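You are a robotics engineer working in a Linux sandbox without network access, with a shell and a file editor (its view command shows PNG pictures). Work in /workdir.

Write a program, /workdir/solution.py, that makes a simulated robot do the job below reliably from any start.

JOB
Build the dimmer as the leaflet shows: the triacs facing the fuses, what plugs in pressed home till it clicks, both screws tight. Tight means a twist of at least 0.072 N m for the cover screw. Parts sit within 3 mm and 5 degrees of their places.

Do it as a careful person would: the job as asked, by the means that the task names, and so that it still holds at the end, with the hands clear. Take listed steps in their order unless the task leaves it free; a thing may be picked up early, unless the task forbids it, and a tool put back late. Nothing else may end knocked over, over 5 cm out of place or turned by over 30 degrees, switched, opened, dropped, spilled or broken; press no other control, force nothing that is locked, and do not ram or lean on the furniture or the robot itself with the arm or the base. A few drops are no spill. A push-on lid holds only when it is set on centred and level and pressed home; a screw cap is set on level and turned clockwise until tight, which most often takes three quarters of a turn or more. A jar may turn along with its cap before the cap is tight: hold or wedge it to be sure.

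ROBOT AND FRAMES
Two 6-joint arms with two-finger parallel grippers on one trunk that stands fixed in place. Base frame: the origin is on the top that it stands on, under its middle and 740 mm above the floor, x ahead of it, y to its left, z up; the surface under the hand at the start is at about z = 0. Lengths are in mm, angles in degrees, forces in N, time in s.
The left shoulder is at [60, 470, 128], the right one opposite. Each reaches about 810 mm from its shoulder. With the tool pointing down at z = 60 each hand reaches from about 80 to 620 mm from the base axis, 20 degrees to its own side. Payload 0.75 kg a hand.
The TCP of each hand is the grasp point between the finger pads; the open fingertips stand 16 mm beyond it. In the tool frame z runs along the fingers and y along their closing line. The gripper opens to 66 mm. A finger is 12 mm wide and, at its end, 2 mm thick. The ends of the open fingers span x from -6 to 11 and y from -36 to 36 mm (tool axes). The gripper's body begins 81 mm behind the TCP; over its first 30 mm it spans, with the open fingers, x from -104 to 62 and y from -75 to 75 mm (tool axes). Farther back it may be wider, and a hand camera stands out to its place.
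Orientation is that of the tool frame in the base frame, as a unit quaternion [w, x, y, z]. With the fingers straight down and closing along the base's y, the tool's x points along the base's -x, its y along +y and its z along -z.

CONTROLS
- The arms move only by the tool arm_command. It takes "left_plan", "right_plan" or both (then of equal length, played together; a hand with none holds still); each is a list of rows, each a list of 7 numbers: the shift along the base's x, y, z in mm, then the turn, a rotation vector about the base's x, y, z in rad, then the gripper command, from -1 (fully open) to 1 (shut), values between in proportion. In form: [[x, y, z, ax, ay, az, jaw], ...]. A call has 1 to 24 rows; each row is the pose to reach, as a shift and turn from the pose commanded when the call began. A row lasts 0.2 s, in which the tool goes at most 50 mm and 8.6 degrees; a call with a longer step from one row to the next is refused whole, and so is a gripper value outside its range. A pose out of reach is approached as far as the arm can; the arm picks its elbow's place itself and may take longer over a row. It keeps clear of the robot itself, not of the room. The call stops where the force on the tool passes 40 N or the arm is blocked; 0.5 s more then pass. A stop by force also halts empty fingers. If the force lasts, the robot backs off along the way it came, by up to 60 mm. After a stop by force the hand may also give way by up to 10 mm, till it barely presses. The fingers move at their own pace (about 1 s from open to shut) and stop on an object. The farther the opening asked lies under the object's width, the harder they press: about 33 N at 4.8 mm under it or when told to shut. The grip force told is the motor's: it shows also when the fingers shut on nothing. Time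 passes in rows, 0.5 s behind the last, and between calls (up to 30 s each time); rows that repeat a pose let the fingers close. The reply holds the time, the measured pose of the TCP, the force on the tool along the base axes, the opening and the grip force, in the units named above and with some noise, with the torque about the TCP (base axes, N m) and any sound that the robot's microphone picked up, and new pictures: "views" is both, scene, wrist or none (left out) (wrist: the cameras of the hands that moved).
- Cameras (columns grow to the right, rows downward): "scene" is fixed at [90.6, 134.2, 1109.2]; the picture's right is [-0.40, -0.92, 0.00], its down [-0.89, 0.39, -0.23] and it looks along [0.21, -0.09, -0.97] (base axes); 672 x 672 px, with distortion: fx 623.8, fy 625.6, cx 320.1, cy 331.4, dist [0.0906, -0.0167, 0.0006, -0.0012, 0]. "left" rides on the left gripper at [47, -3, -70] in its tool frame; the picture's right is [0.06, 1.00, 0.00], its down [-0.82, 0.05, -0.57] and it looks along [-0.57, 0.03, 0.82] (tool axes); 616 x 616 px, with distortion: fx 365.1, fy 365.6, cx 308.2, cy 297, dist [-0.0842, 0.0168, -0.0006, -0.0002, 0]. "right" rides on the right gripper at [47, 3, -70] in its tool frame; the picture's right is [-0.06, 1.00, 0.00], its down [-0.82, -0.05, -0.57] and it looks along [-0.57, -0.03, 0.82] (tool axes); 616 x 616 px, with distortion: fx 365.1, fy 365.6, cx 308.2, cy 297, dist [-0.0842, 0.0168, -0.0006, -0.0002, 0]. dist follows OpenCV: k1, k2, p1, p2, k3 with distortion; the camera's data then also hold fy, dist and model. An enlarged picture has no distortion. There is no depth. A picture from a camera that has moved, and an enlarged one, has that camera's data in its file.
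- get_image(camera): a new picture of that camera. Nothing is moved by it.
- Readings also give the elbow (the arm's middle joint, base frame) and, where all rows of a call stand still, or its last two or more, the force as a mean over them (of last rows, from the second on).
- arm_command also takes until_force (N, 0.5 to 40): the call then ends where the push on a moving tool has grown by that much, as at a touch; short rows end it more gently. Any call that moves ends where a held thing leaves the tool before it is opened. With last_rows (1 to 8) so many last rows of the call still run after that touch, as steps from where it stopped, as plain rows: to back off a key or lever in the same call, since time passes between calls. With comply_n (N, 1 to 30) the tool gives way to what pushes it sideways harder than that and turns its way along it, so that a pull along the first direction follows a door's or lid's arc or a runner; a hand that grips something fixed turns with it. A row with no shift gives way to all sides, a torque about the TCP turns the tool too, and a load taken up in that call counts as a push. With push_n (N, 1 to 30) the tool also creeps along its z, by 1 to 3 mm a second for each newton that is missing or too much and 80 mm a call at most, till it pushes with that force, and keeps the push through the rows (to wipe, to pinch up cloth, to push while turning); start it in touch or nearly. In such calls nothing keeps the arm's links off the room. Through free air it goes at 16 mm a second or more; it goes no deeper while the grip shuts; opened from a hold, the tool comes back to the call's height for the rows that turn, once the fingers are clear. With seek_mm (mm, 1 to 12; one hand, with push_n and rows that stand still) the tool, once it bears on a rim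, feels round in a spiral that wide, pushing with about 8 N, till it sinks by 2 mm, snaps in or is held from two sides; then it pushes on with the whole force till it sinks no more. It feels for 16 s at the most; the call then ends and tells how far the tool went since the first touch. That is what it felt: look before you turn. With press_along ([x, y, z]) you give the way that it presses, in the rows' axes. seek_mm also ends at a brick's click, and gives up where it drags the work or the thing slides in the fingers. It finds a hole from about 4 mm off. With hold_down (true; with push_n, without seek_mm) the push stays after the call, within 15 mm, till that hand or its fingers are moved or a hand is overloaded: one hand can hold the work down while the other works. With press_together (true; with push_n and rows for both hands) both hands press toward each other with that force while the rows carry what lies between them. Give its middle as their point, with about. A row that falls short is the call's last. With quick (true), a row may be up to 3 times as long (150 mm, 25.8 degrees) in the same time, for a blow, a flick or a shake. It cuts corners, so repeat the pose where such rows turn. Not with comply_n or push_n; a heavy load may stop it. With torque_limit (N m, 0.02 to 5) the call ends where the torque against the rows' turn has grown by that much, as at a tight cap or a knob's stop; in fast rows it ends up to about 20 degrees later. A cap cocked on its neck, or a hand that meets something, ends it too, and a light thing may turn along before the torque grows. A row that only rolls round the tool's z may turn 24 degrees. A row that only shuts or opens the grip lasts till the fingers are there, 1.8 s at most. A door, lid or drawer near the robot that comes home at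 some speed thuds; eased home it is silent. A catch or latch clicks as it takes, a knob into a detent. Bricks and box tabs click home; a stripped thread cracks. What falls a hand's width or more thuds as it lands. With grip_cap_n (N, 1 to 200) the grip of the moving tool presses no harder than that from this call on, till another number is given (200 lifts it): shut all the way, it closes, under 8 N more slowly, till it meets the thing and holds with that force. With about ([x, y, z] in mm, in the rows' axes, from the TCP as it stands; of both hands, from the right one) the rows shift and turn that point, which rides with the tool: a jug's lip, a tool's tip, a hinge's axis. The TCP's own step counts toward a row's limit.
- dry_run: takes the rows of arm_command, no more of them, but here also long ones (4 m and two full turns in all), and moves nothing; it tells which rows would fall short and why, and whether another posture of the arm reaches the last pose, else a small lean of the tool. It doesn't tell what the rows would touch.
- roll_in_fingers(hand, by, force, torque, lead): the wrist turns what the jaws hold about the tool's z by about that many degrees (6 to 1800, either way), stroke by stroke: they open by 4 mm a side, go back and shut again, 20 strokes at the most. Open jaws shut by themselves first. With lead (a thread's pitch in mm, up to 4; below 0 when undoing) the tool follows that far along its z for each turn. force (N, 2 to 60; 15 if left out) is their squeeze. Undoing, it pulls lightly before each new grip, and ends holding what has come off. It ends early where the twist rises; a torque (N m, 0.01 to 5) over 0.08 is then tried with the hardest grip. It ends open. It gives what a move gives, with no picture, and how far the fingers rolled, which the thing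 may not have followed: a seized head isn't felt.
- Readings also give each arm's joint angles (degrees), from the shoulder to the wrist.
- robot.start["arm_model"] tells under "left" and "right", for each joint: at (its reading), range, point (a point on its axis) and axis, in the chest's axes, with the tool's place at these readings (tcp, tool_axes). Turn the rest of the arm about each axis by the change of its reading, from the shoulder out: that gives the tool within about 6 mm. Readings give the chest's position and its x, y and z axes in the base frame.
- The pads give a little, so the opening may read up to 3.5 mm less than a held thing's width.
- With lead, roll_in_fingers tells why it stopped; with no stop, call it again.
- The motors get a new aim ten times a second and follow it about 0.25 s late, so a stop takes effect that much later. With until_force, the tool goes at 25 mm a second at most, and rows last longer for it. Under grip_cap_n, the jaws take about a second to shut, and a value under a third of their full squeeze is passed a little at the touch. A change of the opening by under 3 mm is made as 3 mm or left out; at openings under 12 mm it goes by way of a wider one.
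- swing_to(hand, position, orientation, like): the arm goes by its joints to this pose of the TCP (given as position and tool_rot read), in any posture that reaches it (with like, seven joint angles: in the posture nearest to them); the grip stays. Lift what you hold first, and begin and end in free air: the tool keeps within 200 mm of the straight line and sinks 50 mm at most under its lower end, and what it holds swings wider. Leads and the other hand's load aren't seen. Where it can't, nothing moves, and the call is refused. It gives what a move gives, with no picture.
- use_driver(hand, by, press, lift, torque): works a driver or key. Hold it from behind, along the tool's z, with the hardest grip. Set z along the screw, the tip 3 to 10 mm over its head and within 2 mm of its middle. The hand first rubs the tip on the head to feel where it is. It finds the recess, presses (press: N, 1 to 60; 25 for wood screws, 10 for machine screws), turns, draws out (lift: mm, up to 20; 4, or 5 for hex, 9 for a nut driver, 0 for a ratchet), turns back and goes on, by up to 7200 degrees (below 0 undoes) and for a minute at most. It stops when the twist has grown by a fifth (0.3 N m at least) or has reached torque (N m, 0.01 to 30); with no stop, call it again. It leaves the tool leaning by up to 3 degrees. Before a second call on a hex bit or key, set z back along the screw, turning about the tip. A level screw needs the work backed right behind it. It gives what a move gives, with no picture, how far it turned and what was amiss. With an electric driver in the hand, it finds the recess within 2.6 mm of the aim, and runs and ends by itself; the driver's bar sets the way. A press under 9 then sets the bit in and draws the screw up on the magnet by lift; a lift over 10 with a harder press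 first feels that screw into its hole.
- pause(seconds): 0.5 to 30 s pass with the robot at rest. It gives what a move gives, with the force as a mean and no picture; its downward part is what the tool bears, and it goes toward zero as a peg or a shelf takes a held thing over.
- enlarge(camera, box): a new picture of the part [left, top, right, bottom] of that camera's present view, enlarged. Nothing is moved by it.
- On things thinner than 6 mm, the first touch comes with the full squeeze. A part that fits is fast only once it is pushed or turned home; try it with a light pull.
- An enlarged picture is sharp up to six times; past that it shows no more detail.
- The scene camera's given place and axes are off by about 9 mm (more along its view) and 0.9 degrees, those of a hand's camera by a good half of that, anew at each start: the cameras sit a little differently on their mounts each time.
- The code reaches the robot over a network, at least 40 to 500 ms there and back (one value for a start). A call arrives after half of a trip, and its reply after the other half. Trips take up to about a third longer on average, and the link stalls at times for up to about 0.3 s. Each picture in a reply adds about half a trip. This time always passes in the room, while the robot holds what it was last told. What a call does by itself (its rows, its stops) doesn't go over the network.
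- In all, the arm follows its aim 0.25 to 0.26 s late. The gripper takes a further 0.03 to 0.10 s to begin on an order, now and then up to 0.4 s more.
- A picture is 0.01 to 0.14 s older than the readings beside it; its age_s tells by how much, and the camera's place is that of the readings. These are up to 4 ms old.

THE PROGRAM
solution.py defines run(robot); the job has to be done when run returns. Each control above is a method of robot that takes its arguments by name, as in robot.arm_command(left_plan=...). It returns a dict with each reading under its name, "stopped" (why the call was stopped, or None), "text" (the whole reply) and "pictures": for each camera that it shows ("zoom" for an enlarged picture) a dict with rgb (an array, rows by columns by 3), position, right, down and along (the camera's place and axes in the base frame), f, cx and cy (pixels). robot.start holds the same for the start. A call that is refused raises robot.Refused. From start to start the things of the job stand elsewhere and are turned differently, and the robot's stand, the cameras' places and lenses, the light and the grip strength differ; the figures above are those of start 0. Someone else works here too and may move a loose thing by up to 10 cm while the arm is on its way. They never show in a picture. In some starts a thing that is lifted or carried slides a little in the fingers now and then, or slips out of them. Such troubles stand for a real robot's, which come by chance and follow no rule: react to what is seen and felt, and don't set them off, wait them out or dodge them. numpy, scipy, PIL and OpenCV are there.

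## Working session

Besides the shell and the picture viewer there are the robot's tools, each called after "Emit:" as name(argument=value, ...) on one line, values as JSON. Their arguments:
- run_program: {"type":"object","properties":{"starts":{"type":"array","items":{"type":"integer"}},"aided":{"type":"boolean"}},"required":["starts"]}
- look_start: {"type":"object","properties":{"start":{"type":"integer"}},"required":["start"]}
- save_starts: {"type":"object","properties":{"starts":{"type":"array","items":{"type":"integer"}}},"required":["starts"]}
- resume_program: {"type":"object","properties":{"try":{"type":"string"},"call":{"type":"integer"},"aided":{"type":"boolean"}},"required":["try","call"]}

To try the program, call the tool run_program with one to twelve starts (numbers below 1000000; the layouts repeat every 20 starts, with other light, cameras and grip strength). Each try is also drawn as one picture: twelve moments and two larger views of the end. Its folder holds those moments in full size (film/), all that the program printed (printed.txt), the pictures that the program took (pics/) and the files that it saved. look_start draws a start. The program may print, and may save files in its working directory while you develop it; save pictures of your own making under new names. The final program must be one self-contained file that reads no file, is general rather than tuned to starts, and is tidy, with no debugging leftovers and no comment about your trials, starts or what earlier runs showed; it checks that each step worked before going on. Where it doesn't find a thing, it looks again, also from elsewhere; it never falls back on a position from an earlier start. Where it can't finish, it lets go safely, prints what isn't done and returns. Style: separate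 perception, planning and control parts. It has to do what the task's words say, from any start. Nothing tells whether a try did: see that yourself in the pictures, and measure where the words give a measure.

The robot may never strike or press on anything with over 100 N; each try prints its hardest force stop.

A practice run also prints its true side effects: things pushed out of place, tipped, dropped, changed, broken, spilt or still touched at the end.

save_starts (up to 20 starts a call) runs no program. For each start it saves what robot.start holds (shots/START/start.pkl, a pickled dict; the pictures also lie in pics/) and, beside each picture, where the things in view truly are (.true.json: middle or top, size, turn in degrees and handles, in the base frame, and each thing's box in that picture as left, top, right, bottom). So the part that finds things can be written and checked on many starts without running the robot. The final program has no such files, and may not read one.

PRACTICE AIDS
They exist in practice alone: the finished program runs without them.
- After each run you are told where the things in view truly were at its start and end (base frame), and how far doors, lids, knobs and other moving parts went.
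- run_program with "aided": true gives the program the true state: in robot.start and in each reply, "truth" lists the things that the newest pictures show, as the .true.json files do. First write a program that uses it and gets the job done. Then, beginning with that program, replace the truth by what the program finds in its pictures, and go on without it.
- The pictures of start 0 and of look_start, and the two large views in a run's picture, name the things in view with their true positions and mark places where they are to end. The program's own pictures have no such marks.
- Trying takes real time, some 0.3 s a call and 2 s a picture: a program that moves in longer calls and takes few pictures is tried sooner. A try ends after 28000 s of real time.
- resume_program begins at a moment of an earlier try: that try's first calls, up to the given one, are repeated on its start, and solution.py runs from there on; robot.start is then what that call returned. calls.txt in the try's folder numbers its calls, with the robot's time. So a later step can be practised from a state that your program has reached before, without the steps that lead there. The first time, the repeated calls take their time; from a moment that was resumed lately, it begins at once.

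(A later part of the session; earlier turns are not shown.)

Emit:
run_program(starts=[131,132,133,138,136,142,120,124,134,137])

```text
start 131: the program ran to its end; ended at 621 s after 442 calls; force stops 0; side effects: none; picture: runs/054_start131/film.png
truly, at the start (base frame, mm): dimmer board middle [456.0, -66.0, 31.0], turned -86.0 degrees; ring choke middle [334.0, 398.0, 7.0], turned 122.0 degrees; ring choke middle [53.0, 346.0, 7.0], turned -24.0 degrees; dimmer cover middle [445.0, 397.0, 41.0], turned -90.0 degrees; cartridge fuse middle [244.0, 484.0, 11.0], turned -99.0 degrees; triac module middle [148.0, 14.0, 9.0], turned 94.0 degrees; yellow capacitor middle [265.0, 13.0, 6.0], turned -45.0 degrees; terminal block middle [220.0, -17.0, 7.0], turned -108.0 degrees; black knob middle [254.0, -95.0, 9.0], turned -49.0 degrees; cover screw middle [311.0, -25.0, 3.0], turned -175.0 degrees; cartridge fuse middle [288.0, 478.0, 11.0], turned -99.0 degrees; triac module middle [236.0, 334.0, 9.0], turned 65.0 degrees; yellow capacitor middle [115.0, 148.0, 6.0], turned 135.0 degrees; terminal block middle [174.0, 130.0, 7.0], turned -173.0 degrees; black knob middle [37.0, -106.0, 9.0], turned 138.0 degrees; cover screw middle [437.0, 56.0, 3.0], turned -144.0 degrees
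truly, at the end (base frame, mm): dimmer board middle [321.0, 166.0, 47.0], turned -90.0 degrees; ring choke middle [333.0, 213.0, 24.0], turned 4.0 degrees; ring choke middle [53.0, 346.0, 7.0], turned -24.0 degrees; dimmer cover middle [445.0, 397.0, 41.0], turned -90.0 degrees; cartridge fuse middle [299.0, 213.0, 27.0], turned -90.0 degrees; triac module middle [148.0, 14.0, 9.0], turned 94.0 degrees; yellow capacitor middle [265.0, 13.0, 6.0], turned -45.0 degrees; terminal block middle [220.0, -17.0, 7.0], turned -108.0 degrees; black knob middle [254.0, -95.0, 9.0], turned -49.0 degrees; cover screw middle [311.0, -25.0, 3.0], turned -175.0 degrees; cartridge fuse middle [299.0, 119.0, 27.0], turned -90.0 degrees; triac module middle [236.0, 334.0, 9.0], turned 65.0 degrees; yellow capacitor middle [115.0, 148.0, 6.0], turned 135.0 degrees; terminal block middle [174.0, 130.0, 7.0], turned -173.0 degrees; black knob middle [37.0, -106.0, 9.0], turned 138.0 degrees; cover screw middle [437.0, 56.0, 3.0], turned -144.0 degrees
Could not 5 fit the choke yet: the arm fell short.
Could not 5 fit the choke yet: the arm fell short.
Could not 5 fit the choke yet: the arm fell short.
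Could not 5 fit the choke yet: the arm fell short.
Could not 5 fit the choke yet: the arm fell short.
Could not 5 fit the choke yet: the arm fell short.
Could not 5 fit the choke yet: the arm fell short.
Could not 5 fit the choke yet: the arm fell short.
Not done: 5 fit the choke, 6 fit the capacitor, 7 fit the capacitor, 8 fit the relay, 9 fit the triac, 10 fit the triac, 11 fit the terminal block, 12 fit the terminal block, 13 fit the cover, 14 fit the screw, 15 fit the screw, 16 run the screw down, 17 run the screw down, 18 tighten the screw, 19 tighten the screw, 20 put the screwdriver back, 21 fit the knob, 22 fit the knob.

start 132: the program ran to its end; ended at 1779 s after 576 calls; force stops 0; side effects: none; picture: runs/054_start132/film.png
truly, at the start (base frame, mm): dimmer board middle [436.0, 6.0, 31.0], turned -11.0 degrees; ring choke middle [372.0, 397.0, 7.0], turned -148.0 degrees; ring choke middle [192.0, 232.0, 7.0], turned 120.0 degrees; dimmer cover middle [491.0, 453.0, 41.0], turned -88.0 degrees; cartridge fuse middle [173.0, 454.0, 11.0], turned -79.0 degrees; triac module middle [136.0, 194.0, 9.0], turned -61.0 degrees; yellow capacitor middle [136.0, 72.0, 6.0], turned -8.0 degrees; terminal block middle [84.0, 94.0, 7.0], turned -27.0 degrees; black knob middle [179.0, -129.0, 9.0], turned 118.0 degrees; cover screw middle [287.0, 382.0, 3.0], turned -169.0 degrees; cartridge fuse middle [217.0, 463.0, 11.0], turned -79.0 degrees; triac module middle [196.0, 298.0, 9.0], turned -180.0 degrees; yellow capacitor middle [229.0, 98.0, 6.0], turned 151.0 degrees; terminal block middle [243.0, 47.0, 7.0], turned -79.0 degrees; black knob middle [305.0, 56.0, 9.0], turned 168.0 degrees; cover screw middle [487.0, 128.0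, 3.0], turned 33.0 degrees
truly, at the end (base frame, mm): dimmer board middle [436.0, 6.0, 31.0], turned -11.0 degrees; ring choke middle [372.0, 397.0, 7.0], turned -148.0 degrees; ring choke middle [192.0, 232.0, 7.0], turned 120.0 degrees; dimmer cover middle [491.0, 453.0, 41.0], turned -88.0 degrees; cartridge fuse middle [173.0, 454.0, 11.0], turned -79.0 degrees; triac module middle [136.0, 194.0, 9.0], turned -61.0 degrees; yellow capacitor middle [136.0, 72.0, 6.0], turned -8.0 degrees; terminal block middle [84.0, 94.0, 7.0], turned -27.0 degrees; black knob middle [179.0, -129.0, 9.0], turned 118.0 degrees; cover screw middle [287.0, 382.0, 3.0], turned -169.0 degrees; cartridge fuse middle [217.0, 463.0, 11.0], turned -79.0 degrees; triac module middle [196.0, 298.0, 9.0], turned -180.0 degrees; yellow capacitor middle [229.0, 98.0, 6.0], turned 151.0 degrees; terminal block middle [243.0, 47.0, 7.0], turned -79.0 degrees; black knob middle [305.0, 56.0, 9.0], turned 168.0 degrees; cover screw middle [487.0, 128.0, 3.0], turned 33.0 degrees
Could not 1 fit the board yet: the board is not to be found.
Could not 1 fit the board yet: the board is not to be found.
Could not 1 fit the board yet: the board is not to be found.
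Could not 1 fit the board yet: the board is not to be found.
Could not 1 fit the board yet: the board is not to be found.
Could not 1 fit the board yet: the board is not to be found.
Could not 1 fit the board yet: the board is not to be found.
Could not 1 fit the board yet: the board is not to be found.
Not done: 1 fit the board, 2 fit the fuse, 3 fit the fuse, 4 fit the choke, 5 fit the choke, 6 fit the capacitor, 7 fit the capacitor, 8 fit the relay, 9 fit the triac, 10 fit the triac, 11 fit the terminal block, 12 fit the terminal block, 13 fit the cover, 14 fit the screw, 15 fit the screw, 16 run the screw down, 17 run the screw down, 18 tighten the screw, 19 tighten the screw, 20 put the screwdriver back, 21 fit the knob, 22 fit the knob.

start 133: the program ran to its end; ended at 2385 s after 884 calls; force stops 0; side effects: none; picture: runs/054_start133/film.png
truly, at the start (base frame, mm): dimmer board middle [490.0, -3.0, 31.0], turned -98.0 degrees; ring choke middle [232.0, 60.0, 7.0], turned -173.0 degrees; ring choke middle [260.0, 407.0, 7.0], turned -12.0 degrees; dimmer cover middle [495.0, 459.0, 41.0], turned -90.0 degrees; cartridge fuse middle [270.0, 502.0, 11.0], turned -125.0 degrees; triac module middle [332.0, 557.0, 9.0], turned 89.0 degrees; yellow capacitor middle [88.0, -29.0, 6.0], turned -129.0 degrees; terminal block middle [270.0, -37.0, 7.0], turned -86.0 degrees; black knob middle [323.0, 24.0, 9.0], turned 138.0 degrees; cover screw middle [237.0, 111.0, 3.0], turned 158.0 degrees; cartridge fuse middle [306.0, 477.0, 11.0], turned -125.0 degrees; triac module middle [388.0, 427.0, 9.0], turned 180.0 degrees; yellow capacitor middle [474.0, 130.0, 6.0], turned 172.0 degrees; terminal block middle [299.0, -88.0,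 7.0], turned 173.0 degrees; black knob middle [78.0, 122.0, 9.0], turned 105.0 degrees; cover screw middle [235.0, 368.0, 3.0], turned 133.0 degrees
truly, at the end (base frame, mm): dimmer cover middle [366.0, 218.0, 48.0], turned -89.0 degrees; terminal block middle [279.0, 169.0, 19.0], turned -89.0 degrees; black knob middle [315.0, 264.0, 73.0], turned 80.0 degrees; cover screw middle [367.0, 138.0, 57.0], turned -158.0 degrees; terminal block middle [277.0, 263.0, 19.0], turned -89.0 degrees; black knob middle [316.0, 170.0, 73.0], turned -165.0 degrees; cover screw middle [363.0, 298.0, 57.0], turned -108.0 degrees; triac test rig middle [375.0, -500.0, 30.0], turned -90.0 degrees; fuse rest middle [289.0, 489.0, 5.0], turned -125.0 degrees; green plug middle [280.0, -343.0, 6.0], turned -90.0 degrees; green lead middle [378.0, -324.0, 3.0]; green plug middle [280.0, -305.0, 6.0], turned -90.0 degrees; blue plug middle [280.0, -266.0, 6.0], turned -90.0 degrees; red thumb nut middle [403.0, 730.0, 51.0], turned -90.0 degrees; blue lead middle [378.0, -247.0, 3.0]; blue plug middle [280.0, -228.0, 6.0], turned -90.0 degrees
Could not 5 fit the choke yet: the choke is not where it was.
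The dimmer is built.

start 138: the program ran to its end; ended at 2009 s after 852 calls; force stops 0; side effects: none; picture: runs/054_start138/film.png
truly, at the start (base frame, mm): dimmer board middle [503.0, -1.0, 31.0], turned -88.0 degrees; ring choke middle [228.0, 280.0, 7.0], turned 126.0 degrees; ring choke middle [273.0, 369.0, 7.0], turned 144.0 degrees; dimmer cover middle [469.0, 456.0, 41.0], turned -71.0 degrees; cartridge fuse middle [263.0, 468.0, 11.0], turned -87.0 degrees; triac module middle [191.0, 214.0, 9.0], turned -58.0 degrees; yellow capacitor middle [205.0, 8.0, 6.0], turned 150.0 degrees; terminal block middle [277.0, -108.0, 7.0], turned 109.0 degrees; black knob middle [132.0, 203.0, 9.0], turned -8.0 degrees; cover screw middle [367.0, 53.0, 3.0], turned 139.0 degrees; cartridge fuse middle [307.0, 471.0, 11.0], turned -87.0 degrees; triac module middle [122.0, 277.0, 9.0], turned -80.0 degrees; yellow capacitor middle [344.0, -12.0, 6.0], turned 113.0 degrees; black knob middle [252.0, 69.0, 9.0], turned 139.0 degrees; cover screw middle [293.0, 70.0, 3.0], turned 154.0 degrees; orange relay middle [195.0, 546.0, 10.0], turned -178.0 degrees
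truly, at the end (base frame, mm): dimmer board middle [370.0, 216.0, 47.0], turned -89.0 degrees; dimmer cover middle [369.0, 216.0, 48.0], turned -90.0 degrees; terminal block middle [282.0, 168.0, 19.0], turned -90.0 degrees; black knob middle [319.0, 263.0, 73.0], turned 11.0 degrees; cover screw middle [370.0, 136.0, 57.0], turned -173.0 degrees; terminal block middle [282.0, 262.0, 19.0], turned -90.0 degrees; black knob middle [320.0, 169.0, 73.0], turned -83.0 degrees; cover screw middle [368.0, 296.0, 57.0], turned -85.0 degrees; triac test rig middle [375.0, -500.0, 30.0], turned -90.0 degrees; fuse rest middle [285.0, 470.0, 5.0], turned -87.0 degrees; green plug middle [280.0, -343.0, 6.0], turned -90.0 degrees; green lead middle [378.0, -324.0, 3.0]; green plug middle [280.0, -305.0, 6.0], turned -90.0 degrees; blue plug middle [280.0, -266.0, 6.0], turned -90.0 degrees; red thumb nut middle [403.0, 730.0, 51.0], turned -90.0 degrees; blue lead middle [378.0, -247.0, 3.0]
Could not 10 fit the triac yet: the fingers missed the triac.
The dimmer is built.

start 136: the program ran to its end; ended at 2130 s after 888 calls; force stops 0; side effects: none; picture: runs/054_start136/film.png
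truly, at the start (base frame, mm): dimmer board middle [443.0, -63.0, 31.0], turned -97.0 degrees; ring choke middle [67.0, 304.0, 7.0], turned 74.0 degrees; ring choke middle [422.0, 320.0, 7.0], turned -89.0 degrees; dimmer cover middle [426.0, 455.0, 41.0], turned 5.0 degrees; cartridge fuse middle [190.0, 446.0, 11.0], turned -74.0 degrees; triac module middle [238.0, 30.0, 9.0], turned 157.0 degrees; yellow capacitor middle [158.0, 217.0, 6.0], turned 174.0 degrees; terminal block middle [169.0, 102.0, 7.0], turned 116.0 degrees; black knob middle [247.0, -76.0, 9.0], turned 33.0 degrees; cover screw middle [224.0, 340.0, 3.0], turned 166.0 degrees; cartridge fuse middle [232.0, 458.0, 11.0], turned -74.0 degrees; triac module middle [180.0, 385.0, 9.0], turned 86.0 degrees; yellow capacitor middle [167.0, 320.0, 6.0], turned 127.0 degrees; terminal block middle [165.0, -118.0, 7.0], turned 32.0 degrees; black knob middle [325.0, -8.0, 9.0], turned -171.0 degrees; cover screw middle [375.0, 319.0, 3.0], turned -50.0 degrees
truly, at the end (base frame, mm): dimmer cover middle [320.0, 165.0, 48.0], turned -90.0 degrees; terminal block middle [233.0, 118.0, 19.0], turned 90.0 degrees; black knob middle [270.0, 118.0, 73.0], turned 126.0 degrees; terminal block middle [232.0, 212.0, 19.0], turned -90.0 degrees; black knob middle [270.0, 212.0, 73.0], turned 99.0 degrees; cover screw middle [320.0, 85.0, 57.0], turned 140.0 degrees; triac test rig middle [325.0, -550.0, 30.0], turned -90.0 degrees; fuse rest middle [244.0, 447.0, 5.0], turned -74.0 degrees; green lead middle [328.0, -374.0, 3.0]; green plug middle [230.0, -393.0, 6.0], turned -90.0 degrees; green plug middle [230.0, -355.0, 6.0], turned -90.0 degrees; blue lead middle [328.0, -297.0, 3.0]; blue plug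 middle [230.0, -316.0, 6.0], turned -90.0 degrees; blue plug middle [230.0, -278.0, 6.0], turned -90.0 degrees; wiring chart middle [624.0, -550.0, 133.0], turned -90.0 degrees; scrap tray middle [185.0, 645.0, 11.0], turned -90.0 degrees
Could not 3 fit the fuse yet: the fuse does not click.
The dimmer is built.

start 142: the program ran to its end; ended at 2557 s after 1869 calls; force stops 0; side effects: rig black lead b was pushed out of place; picture: runs/054_start142/film.png
truly, at the start (base frame, mm): dimmer board middle [476.0, -68.0, 31.0], turned -104.0 degrees; ring choke middle [373.0, 377.0, 7.0], turned -168.0 degrees; ring choke middle [389.0, 462.0, 7.0], turned 20.0 degrees; dimmer cover middle [495.0, 397.0, 41.0], turned -90.0 degrees; cartridge fuse middle [190.0, 463.0, 11.0], turned -125.0 degrees; triac module middle [157.0, 138.0, 9.0], turned 73.0 degrees; yellow capacitor middle [176.0, 43.0, 6.0], turned -86.0 degrees; terminal block middle [226.0, 154.0, 7.0], turned -49.0 degrees; black knob middle [338.0, -20.0, 9.0], turned 170.0 degrees; cover screw middle [301.0, -10.0, 3.0], turned 30.0 degrees; cartridge fuse middle [226.0, 438.0, 11.0], turned -125.0 degrees; triac module middle [240.0, 26.0, 9.0], turned -113.0 degrees; yellow capacitor middle [196.0, 221.0, 6.0], turned 4.0 degrees; terminal block middle [224.0, 94.0, 7.0], turned 31.0 degrees; black knob middle [151.0, -96.0, 9.0], turned 164.0 degrees; cover screw middle [369.0, 303.0, 3.0], turned -147.0 degrees
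truly, at the end (base frame, mm): dimmer board middle [369.0, 165.0, 47.0], turned -90.0 degrees; dimmer cover middle [370.0, 165.0, 49.0], turned -90.0 degrees; terminal block middle [283.0, 212.0, 19.0], turned -90.0 degrees; black knob middle [338.0, -20.0, 9.0], turned 170.0 degrees; cover screw middle [380.0, 246.0, 65.0], turned 21.0 degrees; terminal block middle [283.0, 118.0, 19.0], turned -90.0 degrees; black knob middle [151.0, -96.0, 9.0], turned 164.0 degrees; cover screw middle [370.0, 245.0, 62.0], turned 93.0 degrees; triac test rig middle [375.0, -550.0, 30.0], turned -90.0 degrees; green plug middle [280.0, -393.0, 6.0], turned -90.0 degrees; green lead middle [378.0, -374.0, 3.0]; fuse rest middle [238.0, 444.0, 5.0], turned -124.0 degrees; green plug middle [280.0, -355.0, 6.0], turned -90.0 degrees; blue plug middle [280.0, -316.0, 6.0], turned -90.0 degrees; red thumb nut middle [403.0, 680.0, 51.0], turned -90.0 degrees; blue lead middle [377.0, -298.0, 3.0]
Could not 3 fit the fuse yet: the fuse is not where it was.
Could not 13 fit the cover yet: the cover is not in the hand as it should be.
Could not 14 fit the screw yet: the screw does not sit right.
Could not 14 fit the screw yet: the screw is not where it was.
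Could not 15 fit the screw yet: the screw is not where it was.
Could not 15 fit the screw yet: there is no way to take the screw.
Could not 15 fit the screw yet: the screw is not where it was.
Could not 15 fit the screw yet: the screw is not where it was.
Could not 15 fit the screw yet: the screw is not where it was.
Could not 15 fit the screw yet: the fingers missed the screw.
Could not 15 fit the screw yet: the screw is not where it was.
Could not 15 fit the screw yet: the fingers missed the screw.
Not done: 15 fit the screw, 16 run the screw down, 17 run the screw down, 18 tighten the screw, 19 tighten the screw, 20 put the screwdriver back, 21 fit the knob, 22 fit the knob.

start 120: the program ran to its end; ended at 1901 s after 788 calls; force stops 0; side effects: none; picture: runs/054_start120/film.png
truly, at the start (base frame, mm): dimmer board middle [445.0, -14.0, 31.0], turned 86.0 degrees; ring choke middle [222.0, 264.0, 7.0], turned -60.0 degrees; ring choke middle [210.0, 330.0, 7.0], turned -109.0 degrees; dimmer cover middle [462.0, 466.0, 41.0], turned -88.0 degrees; cartridge fuse middle [310.0, 454.0, 11.0], turned -84.0 degrees; triac module middle [217.0, 506.0, 9.0], turned -43.0 degrees; yellow capacitor middle [203.0, 120.0, 6.0], turned 137.0 degrees; terminal block middle [150.0, 230.0, 7.0], turned 82.0 degrees; black knob middle [282.0, -33.0, 9.0], turned 52.0 degrees; cover screw middle [398.0, 347.0, 3.0], turned 127.0 degrees; cartridge fuse middle [354.0, 459.0, 11.0], turned -84.0 degrees; triac module middle [329.0, 383.0, 9.0], turned -122.0 degrees; yellow capacitor middle [495.0, 327.0, 6.0], turned -44.0 degrees; terminal block middle [126.0, 61.0, 7.0], turned -120.0 degrees; black knob middle [299.0, 58.0, 9.0],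 turned -83.0 degrees; cover screw middle [484.0, 275.0, 3.0], turned 21.0 degrees
truly, at the end (base frame, mm): dimmer board middle [370.0, 216.0, 47.0], turned -90.0 degrees; dimmer cover middle [370.0, 216.0, 48.0], turned -90.0 degrees; terminal block middle [282.0, 262.0, 19.0], turned -90.0 degrees; black knob middle [320.0, 169.0, 73.0], turned -35.0 degrees; terminal block middle [282.0, 168.0, 19.0], turned -90.0 degrees; black knob middle [320.0, 263.0, 73.0], turned -158.0 degrees; cover screw middle [370.0, 136.0, 57.0], turned 152.0 degrees; triac test rig middle [375.0, -500.0, 30.0], turned -90.0 degrees; fuse rest middle [332.0, 456.0, 5.0], turned -84.0 degrees; green plug middle [280.0, -343.0, 6.0], turned -90.0 degrees; green lead middle [378.0, -324.0, 3.0]; green plug middle [280.0, -305.0, 6.0], turned -90.0 degrees; red thumb nut middle [403.0, 730.0, 51.0], turned -90.0 degrees; blue plug middle [280.0, -266.0, 6.0], turned -90.0 degrees; scrap tray middle [235.0, 695.0, 11.0], turned -90.0 degrees; blue lead middle [378.0, -247.0, 3.0]
The dimmer is built.

start 124: the program ran to its end; ended at 1787 s after 888 calls; force stops 0; side effects: none; picture: runs/054_start124/film.png
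truly, at the start (base frame, mm): dimmer board middle [490.0, -27.0, 31.0], turned -92.0 degrees; ring choke middle [312.0, 409.0, 7.0], turned -157.0 degrees; ring choke middle [234.0, 271.0, 7.0], turned -6.0 degrees; dimmer cover middle [518.0, 476.0, 41.0], turned -88.0 degrees; cartridge fuse middle [365.0, 434.0, 11.0], turned -106.0 degrees; triac module middle [210.0, 510.0, 9.0], turned 180.0 degrees; yellow capacitor middle [162.0, 250.0, 6.0], turned -131.0 degrees; terminal block middle [343.0, -74.0, 7.0], turned -97.0 degrees; black knob middle [370.0, -13.0, 9.0], turned 127.0 degrees; cover screw middle [498.0, 319.0, 3.0], turned 18.0 degrees; cartridge fuse middle [407.0, 422.0, 11.0], turned -106.0 degrees; triac module middle [252.0, 71.0, 9.0], turned -115.0 degrees; yellow capacitor middle [89.0, -21.0, 6.0], turned -113.0 degrees; terminal block middle [289.0, -20.0, 7.0], turned -45.0 degrees; black knob middle [482.0, 110.0, 9.0], turned 12.0 degrees; cover screw middle [341.0, 53.0, 3.0], turned -132.0 degrees
truly, at the end (base frame, mm): dimmer board middle [370.0, 216.0, 47.0], turned -90.0 degrees; dimmer cover middle [370.0, 216.0, 49.0], turned -90.0 degrees; terminal block middle [283.0, 168.0, 19.0], turned -90.0 degrees; black knob middle [370.0, -13.0, 9.0], turned 127.0 degrees; terminal block middle [283.0, 262.0, 19.0], turned -90.0 degrees; black knob middle [482.0, 110.0, 9.0], turned 12.0 degrees; cover screw middle [369.0, 334.0, 3.0], turned 35.0 degrees; triac test rig middle [375.0, -500.0, 30.0], turned -90.0 degrees; fuse rest middle [384.0, 429.0, 5.0], turned -105.0 degrees; green plug middle [280.0, -343.0, 6.0], turned -90.0 degrees; green lead middle [378.0, -324.0, 3.0]; green plug middle [280.0, -305.0, 6.0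], turned -90.0 degrees; blue plug middle [280.0, -266.0, 6.0], turned -90.0 degrees; blue lead middle [378.0, -247.0, 3.0]; blue plug middle [280.0, -228.0, 6.0], turned -90.0 degrees; scrap tray middle [235.0, 695.0, 11.0], turned -90.0 degrees
Could not 14 fit the screw yet: the screw does not sit right.
Could not 14 fit the screw yet: the screw is not where it was.
Could not 14 fit the screw yet: the screw is not in the hand as it should be.
Could not 15 fit the screw yet: the screw is not where it was.
Could not 15 fit the screw yet: the screw is not where it was.
Could not 15 fit the screw yet: the screw is not where it was.
Could not 15 fit the screw yet: the screw is not where it was.
Could not 15 fit the screw yet: the screw is not where it was.
Could not 15 fit the screw yet: the fingers missed the screw.
Could not 15 fit the screw yet: the fingers missed the screw.
Could not 15 fit the screw yet: the fingers missed the screw.
Not done: 15 fit the screw, 16 run the screw down, 17 run the screw down, 18 tighten the screw, 19 tighten the screw, 20 put the screwdriver back, 21 fit the knob, 22 fit the knob.

start 134: the program ran to its end; ended at 1951 s after 769 calls; force stops 1, the hardest at 49 N; side effects: none; picture: runs/054_start134/film.png
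truly, at the start (base frame, mm): dimmer board middle [468.0, -46.0, 31.0], turned -88.0 degrees; ring choke middle [219.0, 509.0, 7.0], turned -179.0 degrees; ring choke middle [98.0, 291.0, 7.0], turned -13.0 degrees; dimmer cover middle [449.0, 515.0, 41.0], turned 99.0 degrees; cartridge fuse middle [238.0, 423.0, 11.0], turned -67.0 degrees; triac module middle [482.0, 366.0, 9.0], turned -15.0 degrees; yellow capacitor middle [234.0, -118.0, 6.0], turned -1.0 degrees; terminal block middle [94.0, -4.0, 7.0], turned -118.0 degrees; black knob middle [251.0, 5.0, 9.0], turned -174.0 degrees; cover screw middle [424.0, 368.0, 3.0], turned 82.0 degrees; cartridge fuse middle [279.0, 440.0, 11.0], turned -67.0 degrees; triac module middle [155.0, 213.0, 9.0], turned 44.0 degrees; yellow capacitor middle [183.0, 13.0, 6.0], turned -149.0 degrees; terminal block middle [207.0, 289.0, 7.0], turned -128.0 degrees; black knob middle [104.0, 102.0, 9.0], turned -118.0 degrees; cover screw middle [484.0, 91.0, 3.0], turned 31.0 degrees
truly, at the end (base frame, mm): dimmer board middle [370.0, 216.0, 47.0], turned -90.0 degrees; dimmer cover middle [370.0, 215.0, 49.0], turned -90.0 degrees; terminal block middle [283.0, 262.0, 19.0], turned -90.0 degrees; black knob middle [251.0, 5.0, 9.0], turned -174.0 degrees; cover screw middle [414.0, 410.0, 8.0], turned -147.0 degrees; terminal block middle [283.0, 168.0, 19.0], turned -90.0 degrees; black knob middle [104.0, 102.0, 9.0], turned -118.0 degrees; cover screw middle [370.0, 295.0, 62.0], turned 40.0 degrees; triac test rig middle [375.0, -500.0, 30.0], turned -90.0 degrees; fuse rest middle [258.0, 432.0, 5.0], turned -67.0 degrees; green plug middle [280.0, -343.0, 6.0], turned -90.0 degrees; green lead middle [378.0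, -324.0, 3.0]; green plug middle [280.0, -305.0, 6.0], turned -90.0 degrees; blue plug middle [280.0, -266.0, 6.0], turned -90.0 degrees; red thumb nut middle [403.0, 730.0, 51.0], turned -90.0 degrees; blue lead middle [378.0, -247.0, 3.0]
Could not 14 fit the screw yet: the screw does not sit right.
Could not 14 fit the screw yet: the screw is not in the hand as it should be.
Could not 14 fit the screw yet: the screw is not where it was.
Could not 14 fit the screw yet: stopped in row 4 (left hand): the force on the tool passed its limit at 49 N (the readings are from after the stop); the commanded pose is now the measured one.
Could not 14 fit the screw yet: the screw is not where it was.
Could not 14 fit the screw yet: the screw is not where it was.
Could not 14 fit the screw yet: the screw does not go in.
Could not 14 fit the screw yet: the screw is not where it was.
Not done: 14 fit the screw, 15 fit the screw, 16 run the screw down, 17 run the screw down, 18 tighten the screw, 19 tighten the screw, 20 put the screwdriver back, 21 fit the knob, 22 fit the knob.

start 137: the program ran to its end; ended at 2053 s after 843 calls; force stops 0; side effects: none; picture: runs/054_start137/film.png
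truly, at the start (base frame, mm): dimmer board middle [421.0, -96.0, 31.0], turned -93.0 degrees; ring choke middle [337.0, 312.0, 7.0], turned 159.0 degrees; ring choke middle [292.0, 375.0, 7.0], turned 69.0 degrees; dimmer cover middle [445.0, 397.0, 41.0], turned -90.0 degrees; cartridge fuse middle [179.0, 451.0, 11.0], turned -67.0 degrees; triac module middle [168.0, 295.0, 9.0], turned 158.0 degrees; yellow capacitor middle [128.0, -72.0, 6.0], turned 93.0 degrees; terminal block middle [130.0, 44.0, 7.0], turned 16.0 degrees; black knob middle [176.0, 212.0, 9.0], turned -54.0 degrees; cover screw middle [190.0, 48.0, 3.0], turned -67.0 degrees; cartridge fuse middle [220.0, 468.0, 11.0], turned -67.0 degrees; triac module middle [256.0, 298.0, 9.0], turned 122.0 degrees; yellow capacitor middle [174.0, 142.0, 6.0], turned -157.0 degrees; terminal block middle [289.0, -74.0, 7.0], turned -82.0 degrees; black knob middle [437.0, 80.0, 9.0], turned 4.0 degrees; cover screw middle [333.0, -80.0, 3.0], turned 33.0 degrees
truly, at the end (base frame, mm): dimmer board middle [320.0, 166.0, 47.0], turned -89.0 degrees; dimmer cover middle [320.0, 165.0, 48.0], turned -90.0 degrees; terminal block middle [232.0, 118.0, 19.0], turned -90.0 degrees; black knob middle [269.0, 212.0, 73.0], turned 99.0 degrees; cover screw middle [319.0, 246.0, 57.0], turned 127.0 degrees; terminal block middle [232.0, 212.0, 19.0], turned -90.0 degrees; black knob middle [270.0, 118.0, 73.0], turned -144.0 degrees; cover screw middle [320.0, 86.0, 57.0], turned 112.0 degrees; triac test rig middle [325.0, -550.0, 30.0], turned -90.0 degrees; fuse rest middle [232.0, 456.0, 5.0], turned -67.0 degrees; green lead middle [328.0, -374.0, 3.0]; green plug middle [230.0, -393.0, 6.0], turned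 -90.0 degrees; green plug middle [230.0, -355.0, 6.0], turned -90.0 degrees; blue lead middle [328.0, -297.0, 3.0]; blue plug middle [230.0, -316.0, 6.0], turned -90.0 degrees; blue plug middle [230.0, -278.0, 6.0], turned -90.0 degrees
The dimmer is built.
```

```bash
cd /workdir; ls; wc -l src/*.py; ls runs | tail -30; cat build; cat res; cat lg
```

```text
all_src.py
bak
build
cfg.json
exp
lg
mosaic.py
pics
py
res
runs
shots
solution.py
src
start0
   128 src/a_geometry.py
   137 src/b_solids.py
   214 src/c_models.py
    53 src/d_kinematics.py
   224 src/e_fitting.py
   271 src/f_finding.py
    54 src/g_calibration.py
   127 src/h_world.py
   367 src/i_planning.py
   234 src/j_arm.py
   101 src/k_looking.py
   233 src/l_skills.py
   116 src/m_screws.py
   166 src/n_job.py
  2425 total
050_start103
050_start104
050_start105
050_start106
050_start107
050_start108
050_start109
050_start110
051_start0
052_start111
052_start112
052_start113
052_start114
052_start115
052_start116
052_start117
052_start118
052_start119
052_start122
053_start11
054_start120
054_start124
054_start131
054_start132
054_start133
054_start134
054_start136
054_start137
054_start138
054_start142
#!/bin/bash
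# ./build [experiment files...]  -> solution.py
cd /workdir; cat src/[a-z]_*.py "$@" > solution.py; python3 -m pyflakes solution.py 2>/dev/null; python3 -c "import ast;ast.parse(open('/workdir/solution.py').read())"
#!/bin/bash
# ./res RUNDIR CALL SEATS  -> cfg + build
cd /workdir; echo "{\"ck\":\"$1/ck_$2.pkl\",\"seats\":[$3]}" > cfg.json; [ "$1" = - ] && echo "{\"seats\":[$3]}" > cfg.json; ./build exp/harness.py exp/${4:-go}.py
#!/bin/bash
# ./lg RUN [exclude-regex]
grep -vE "cand|    app${2:+|$2}" /workdir/runs/$1*/log.txt | sed -E 's/ +/ /g; s/\[ /[/g; s/ \]/]/g' | cut -c1-200
```

```bash
cd /workdir; cat src/m_screws.py src/n_job.py
```

```text
# ======================================================================================
# Control, part 4: the cover screws and the screwdriver
# ======================================================================================

FINGER_STROKES, FINGER_STROKE, DRIVER_STROKE = 8, 300.0, 200.0
TIGHT = 0.28
TIP_UNSEEN = np.array([-1.8, 0.0, 2.5])
SCREW_IN_FINGERS = shift(3.0, 0.0, 16.0)


class Fitter(Handler):
    """Runs the screws down with the fingers, then tightens them with the screwdriver."""

    driver_home = handled = None

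    def over_screw(self, screw, point, roll, lean=0.0):
        """A frame at a point on a screw's axis, its z down and rolled so far from the way the arm faces."""
        place = apply(screw.pose, point)
        return moved(posture("left", place, lean, 0, -roll), place)

    def driver_at(self, screw, point):
        """The pose of the tool that has the screwdriver's tip at a point over a screw; it leans only to reach."""
        to_tool = inverse(self.spindle(self.left))
        for lean in range(9):
            joints = backward("left", self.over_screw(screw, SCREW_TOP + 30 * UP, 0, lean) @ to_tool)
            if joints is not None and joints[2] > 34:
                return self.over_screw(screw, SCREW_TOP + point, -DRIVER_STROKE / 2, lean) @ to_tool
        raise Trouble("the screw is too far away for the screwdriver")

    def run_down(self, screw):
        """Turns a standing screw in by its head, the fingertips just clear of the cover."""
        arm, cover = self.left, screw.carrier
        screw.local = shift(*screw.local[:2, 3], COVER_HEIGHT)
        arm.set_opening(19.0)
        self.hover(arm, self.over_screw(screw, 16 * UP, -FINGER_STROKE / 2) @ inverse(SCREW_IN_FINGERS))
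        for stroke in range(FINGER_STROKES):
            self.measure_carrier(arm.look(), cover)
            height = 0.7 + max(0.0, 3.0 - 0.6 * stroke)
            arm.approach(self.over_screw(screw, height * UP, -FINGER_STROKE / 2) @ inverse(SCREW_IN_FINGERS), 1.2)
            arm.grip(0.0)
            P('  stroke', stroke, arm.opening, apply(inverse(arm.pose), screw.pose[:3, 3])) #dev
            if not 6.0 < arm.opening < 10.5:
                raise Trouble("the fingers missed the screw's head")
            arm.roll(FINGER_STROKE, SCREW_IN_FINGERS)
            P('     end', arm.opening, apply(inverse(arm.pose), screw.pose[:3, 3]), arm.reply['left_moment'][2], arm.force) #dev
            arm.grip(19.0)
            arm.rise(10)
            arm.roll(-FINGER_STROKE, SCREW_IN_FINGERS)

    def swivel(self, arm, end, spot):
        """Sets the screwdriver's tip on a spot and lowers the tool to a pose, so that it turns between the fingers."""
        start = moved(end, spot + UP - apply(end @ arm.load.local, DRIVER_TIP))
        self.hover(arm, moved(start, 8 * UP))
        a, b = apply(start, PINCH) - spot, apply(end, PINCH) - spot
        shares = np.r_[np.linspace(0, 0.9, 12), 0.95, 0.98, 1, 1]
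        arc = [np.interp(share, (0, 1), (norm(a) - 1, norm(b))) * unit(a + (b - a) * share) - a for share in shares]
        arm.play([arm.solve(moved(start, offset)) for offset in (4 * UP, *arc)])
        P('  swivelled', arm.pose[:3, 3] - end[:3, 3], arm.force, arm.opening) #dev

    def take_driver(self, near):
        """Picks the screwdriver up and turns it to lie along the fingers."""
        arm = self.left
        for _ in range(3):
            self.handled = driver = self.search(DRIVER, near)[0]
            if self.take(driver, Planner(self.world, (arm,), driver, True).driver_grasp(driver.pose)):
                break
        else:
            raise Trouble("the screwdriver does not lie still")
        if self.driver_home is None:
            self.driver_home = arm.taken[1]
        arm.rise(20)
        end, length = Planner(self.world, (arm,), driver).swivel()
        if end is None:
            raise Trouble("no room to turn the screwdriver")
        self.swivel(arm, end, apply(end, PINCH + length * UP))
        driver.local = shift(*PINCH + length * UP) @ rot_y(180) @ shift(*-DRIVER_TIP)
        arm.rise(30)
        self.measure_load(arm, arm.look())

    def spindle(self, arm):
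        """The screwdriver's tip in the tool's frame, its z in line with the wrist: a roll about that spares the arm."""
        tip = apply(arm.load.local, DRIVER_TIP) + TIP_UNSEEN
        if angle_between(arm.load.local[:3, 2], -UP) > 9:
            raise Trouble("the screwdriver is askew in the fingers")
        return shift(*tip) @ aligning(UP, tip + HAND_LENGTH * UP)

    def tighten(self, screw):
        """Turns a screw with the screwdriver until it holds against the turn."""
        arm = self.left
        for nudge in 2 * NUDGES[:5]:
            self.hover(arm, self.driver_at(screw, 22 * UP))
            view = arm.look()
            self.measure_load(arm, view)
            self.measure_carrier(view, screw.carrier)
            spindle, tool = self.spindle(arm), self.driver_at(screw, nudge)
            arm.approach(moved(tool, 6 * UP), 0.8, point=spindle[:3, 3])
            arm.glide(moved(tool, -13 * UP), 1.5)
            P('  driver in', spindle[:3, 3], apply(arm.pose, spindle[:3, 3]) - apply(screw.pose, SCREW_TOP), arm.force, arm.joints) #dev
            tight = arm.twist(DRIVER_STROKE, spindle, TIGHT)
            P('  twisted', tight, apply(arm.pose, spindle[:3, 3]) - apply(screw.pose, SCREW_TOP), arm.force, arm.reply['left_moment'], arm.joints) #dev
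            arm.unwind(spindle)
            arm.rise(24)
            P('  out', arm.force, arm.reply['left_moment']) #dev
            if tight:
                return
        raise Trouble("the screw does not get tight")

    def put_back(self, arm):
        """As for other things; the screwdriver goes to where it first lay, its tip touching first."""
        if arm.load.kind is not DRIVER:
            return super().put_back(arm)
        move = Planner(self.world, (arm,), arm.load, True).driver_grasp(self.driver_home)
        self.swivel(arm, moved(move.target @ inverse(move.hold), -UP), apply(move.target, DRIVER_TIP))
        return self.release(arm, None, move.target, 45)


# ======================================================================================
# The job
# ======================================================================================

TRIES = 8


class Builder(Fitter):
    """Goes through the leaflet step by step, and starts a step afresh where it goes wrong."""

    def __init__(self, robot):
        super().__init__(robot)
        self.seats = leaflet()

    def steps(self):
        """What is to be done, in order: words for it, the action and what it is done to."""
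        steps = [("find the parts", self.survey)]
        for seat in self.seats:
            steps.append((f"fit the {seat.kind.name}", self.fill, seat))
        screws = [seat for seat in self.seats if seat.kind is SCREW]
        knobs = sum(seat.kind is KNOB for seat in self.seats)
        steps[-knobs:-knobs] = [*(("run the screw down", self.screw_in, seat) for seat in screws),
                                *(("tighten the screw", self.screw_tight, seat) for seat in screws),
                                ("put the screwdriver back", self.return_driver)]
        return steps

    def survey(self):
        self.world.things = [self.find_base()]
        self.left.calibration.sightings.clear()
        self.calibrate(self.left, self.world.things[0], 7)
        self.world.take_stock(self.sweep(), unusual=False)
        if any(map(self.world.missing, STOCK)):
            self.world.take_stock(self.sweep(95))

    def last_place(self):
        return (self.handled or self.world.topmost()).pose[:3, 3]

    def engage(self, arm):
        """Clears the table for one arm; says whether that arm was ready to work."""
        self.park(arm.partner)
        if len(arm.calibration.sightings) >= 3:
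            return True
        self.calibrate(arm, (self.world.loose(BOARD) or [self.world.topmost()])[0], 6)
        return False

    def choose(self, seat, goal):
        """The thing to go into a seat and the next move for it, or else a move for the holder that it lies on."""
        if not self.world.loose(seat.kind):
            self.park(self.right)
        things = sorted(self.search(seat.kind, self.last_place()),
                        key=lambda thing: (thing is not self.handled, round(tilt(thing.kind, thing.pose, goal) / 45)))
        for bold, thing in itertools.product((False, True), things):
            planner = Planner(self.world, (self.left, self.right), thing, bold)
            if move := planner.next_move(seat, goal):
                return thing, thing, move
            for holder in () if self.dragged else self.world.all_of(HOLDER):
                if gap(thing.pose, holder.pose)[0] < 35 and (move := planner.drag(holder, seat, goal)):
                    return thing, holder, move
            if bold and (move := planner.rough_move(seat, goal)):
                return thing, thing, move
        self.handled = things[0]
        self.world.doubt(things[0])
        raise Trouble(f"there is no way to take the {seat.kind.name}")

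    def fill(self, seat):
        """Brings a thing into a seat, setting it down on the way where it has to be turned or handed on."""
        carrier = self.world.all_of(seat.carrier)[0]
        for _ in range(12):
            self.handled, thing, move = self.choose(seat, carrier.pose @ seat.pose)
            arm = move.arm
            P('MOVE', arm.side, thing.kind.name, thing.pose[:3, 3], 'cost', round(move.cost), 'lean', round(lean_of(thing.pose @ inverse(move.hold))), round(lean_of(move.target @ inverse(move.hold))), move.final or move.target[:3, 3]) #dev
            if not self.engage(arm):
                continue
            if thing.kind is HOLDER:
                self.drag(thing, self.handled, move)
                continue
            if move.final and thing.kind in LARGE:
                place = inverse(carrier.pose) @ move.target
                self.hover(arm, moved(move.target @ inverse(move.hold), 50 * UP))
                move = move._replace(target=self.measure_carrier(arm.look(), carrier) @ place)
            if self.take(thing, move):
                arm.rise(20)
                if move.final:
                    self.insert(move, seat, carrier)
                    seat.thing = thing
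                    return
                self.set_down(move)
        raise Trouble(f"the {seat.kind.name} does not get to its seat")

    def screw_in(self, seat):
        self.handled = seat.thing
        self.run_down(seat.thing)

    def screw_tight(self, seat):
        if self.left.load is None:
            self.take_driver(self.last_place())
        self.tighten(seat.thing)

    def return_driver(self):
        """Lays the screwdriver down, and sees that it lies where it did."""
        for _ in range(3):
            if self.left.load is not None:
                self.put_back(self.left)
            self.world.take_stock(self.views_of([self.driver_home[:2, 3]]))
            pose = self.search(DRIVER, self.last_place())[0].pose
            P('  driver lies', gap(pose, self.driver_home)[0], angle_between(pose[:3, 2], self.driver_home[:3, 2])) #dev
            if gap(pose, self.driver_home)[0] < 35 and angle_between(pose[:3, 2], self.driver_home[:3, 2]) < 20:
                return
            self.take_driver(self.last_place())
        raise Trouble("the screwdriver is not back in its place")

    def free(self, arm):
        """Gets a hand clear and empty."""
        if arm.load is None:
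            arm.grip(max(arm.wanted_opening, arm.opening + 8))
        if arm.pose[2, 3] < 200:
            arm.rise(35)
        if arm.load is not None and arm.opening < 1:
            P('  dropped', arm.load.kind.name) #dev
            self.world.things.remove(arm.load)
            arm.load.ride(None)
            arm.load = None
        if arm.load is not None:
            self.put_back(arm)

    def recover(self):
        """After trouble: empties the hands, then looks again at the dimmer and at where the work was."""
        self.free(self.right)
        self.free(self.left)
        self.park(self.right)
        if len(self.left.calibration.sightings) >= 3:
            dimmer = self.world.topmost()
            views = self.views_of([self.last_place()[:2], dimmer.pose[:2, 3]])
            for view in views[1:]:
                with contextlib.suppress(Trouble):
                    self.measure_carrier(view, dimmer, (8, 100))
            self.world.take_stock(views)

    def attempt(self, words, action, *arguments):
        """Does one step; says whether it got done."""
        self.world.tried.clear()
        for tries in range(TRIES):
            try:
                if tries:
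                    self.recover()
                action(*arguments)
                return True
            except Trouble as trouble:
                print(f"Could not {words} yet: {trouble}.")
                P('TROUBLE', words, trouble) #dev
        return False

    def build(self):
        steps = self.steps()
        while steps and self.attempt(*steps[0]):
            steps.pop(0)
        for arm in (self.right, self.left):
            for action in (self.free, self.let_go, self.park):
                with contextlib.suppress(Trouble):
                    action(arm)
        print("Not done: " + ", ".join(words for words, *_ in steps) + "." if steps else "The dimmer is built.")


def run(robot):
    Builder(robot).build()
```

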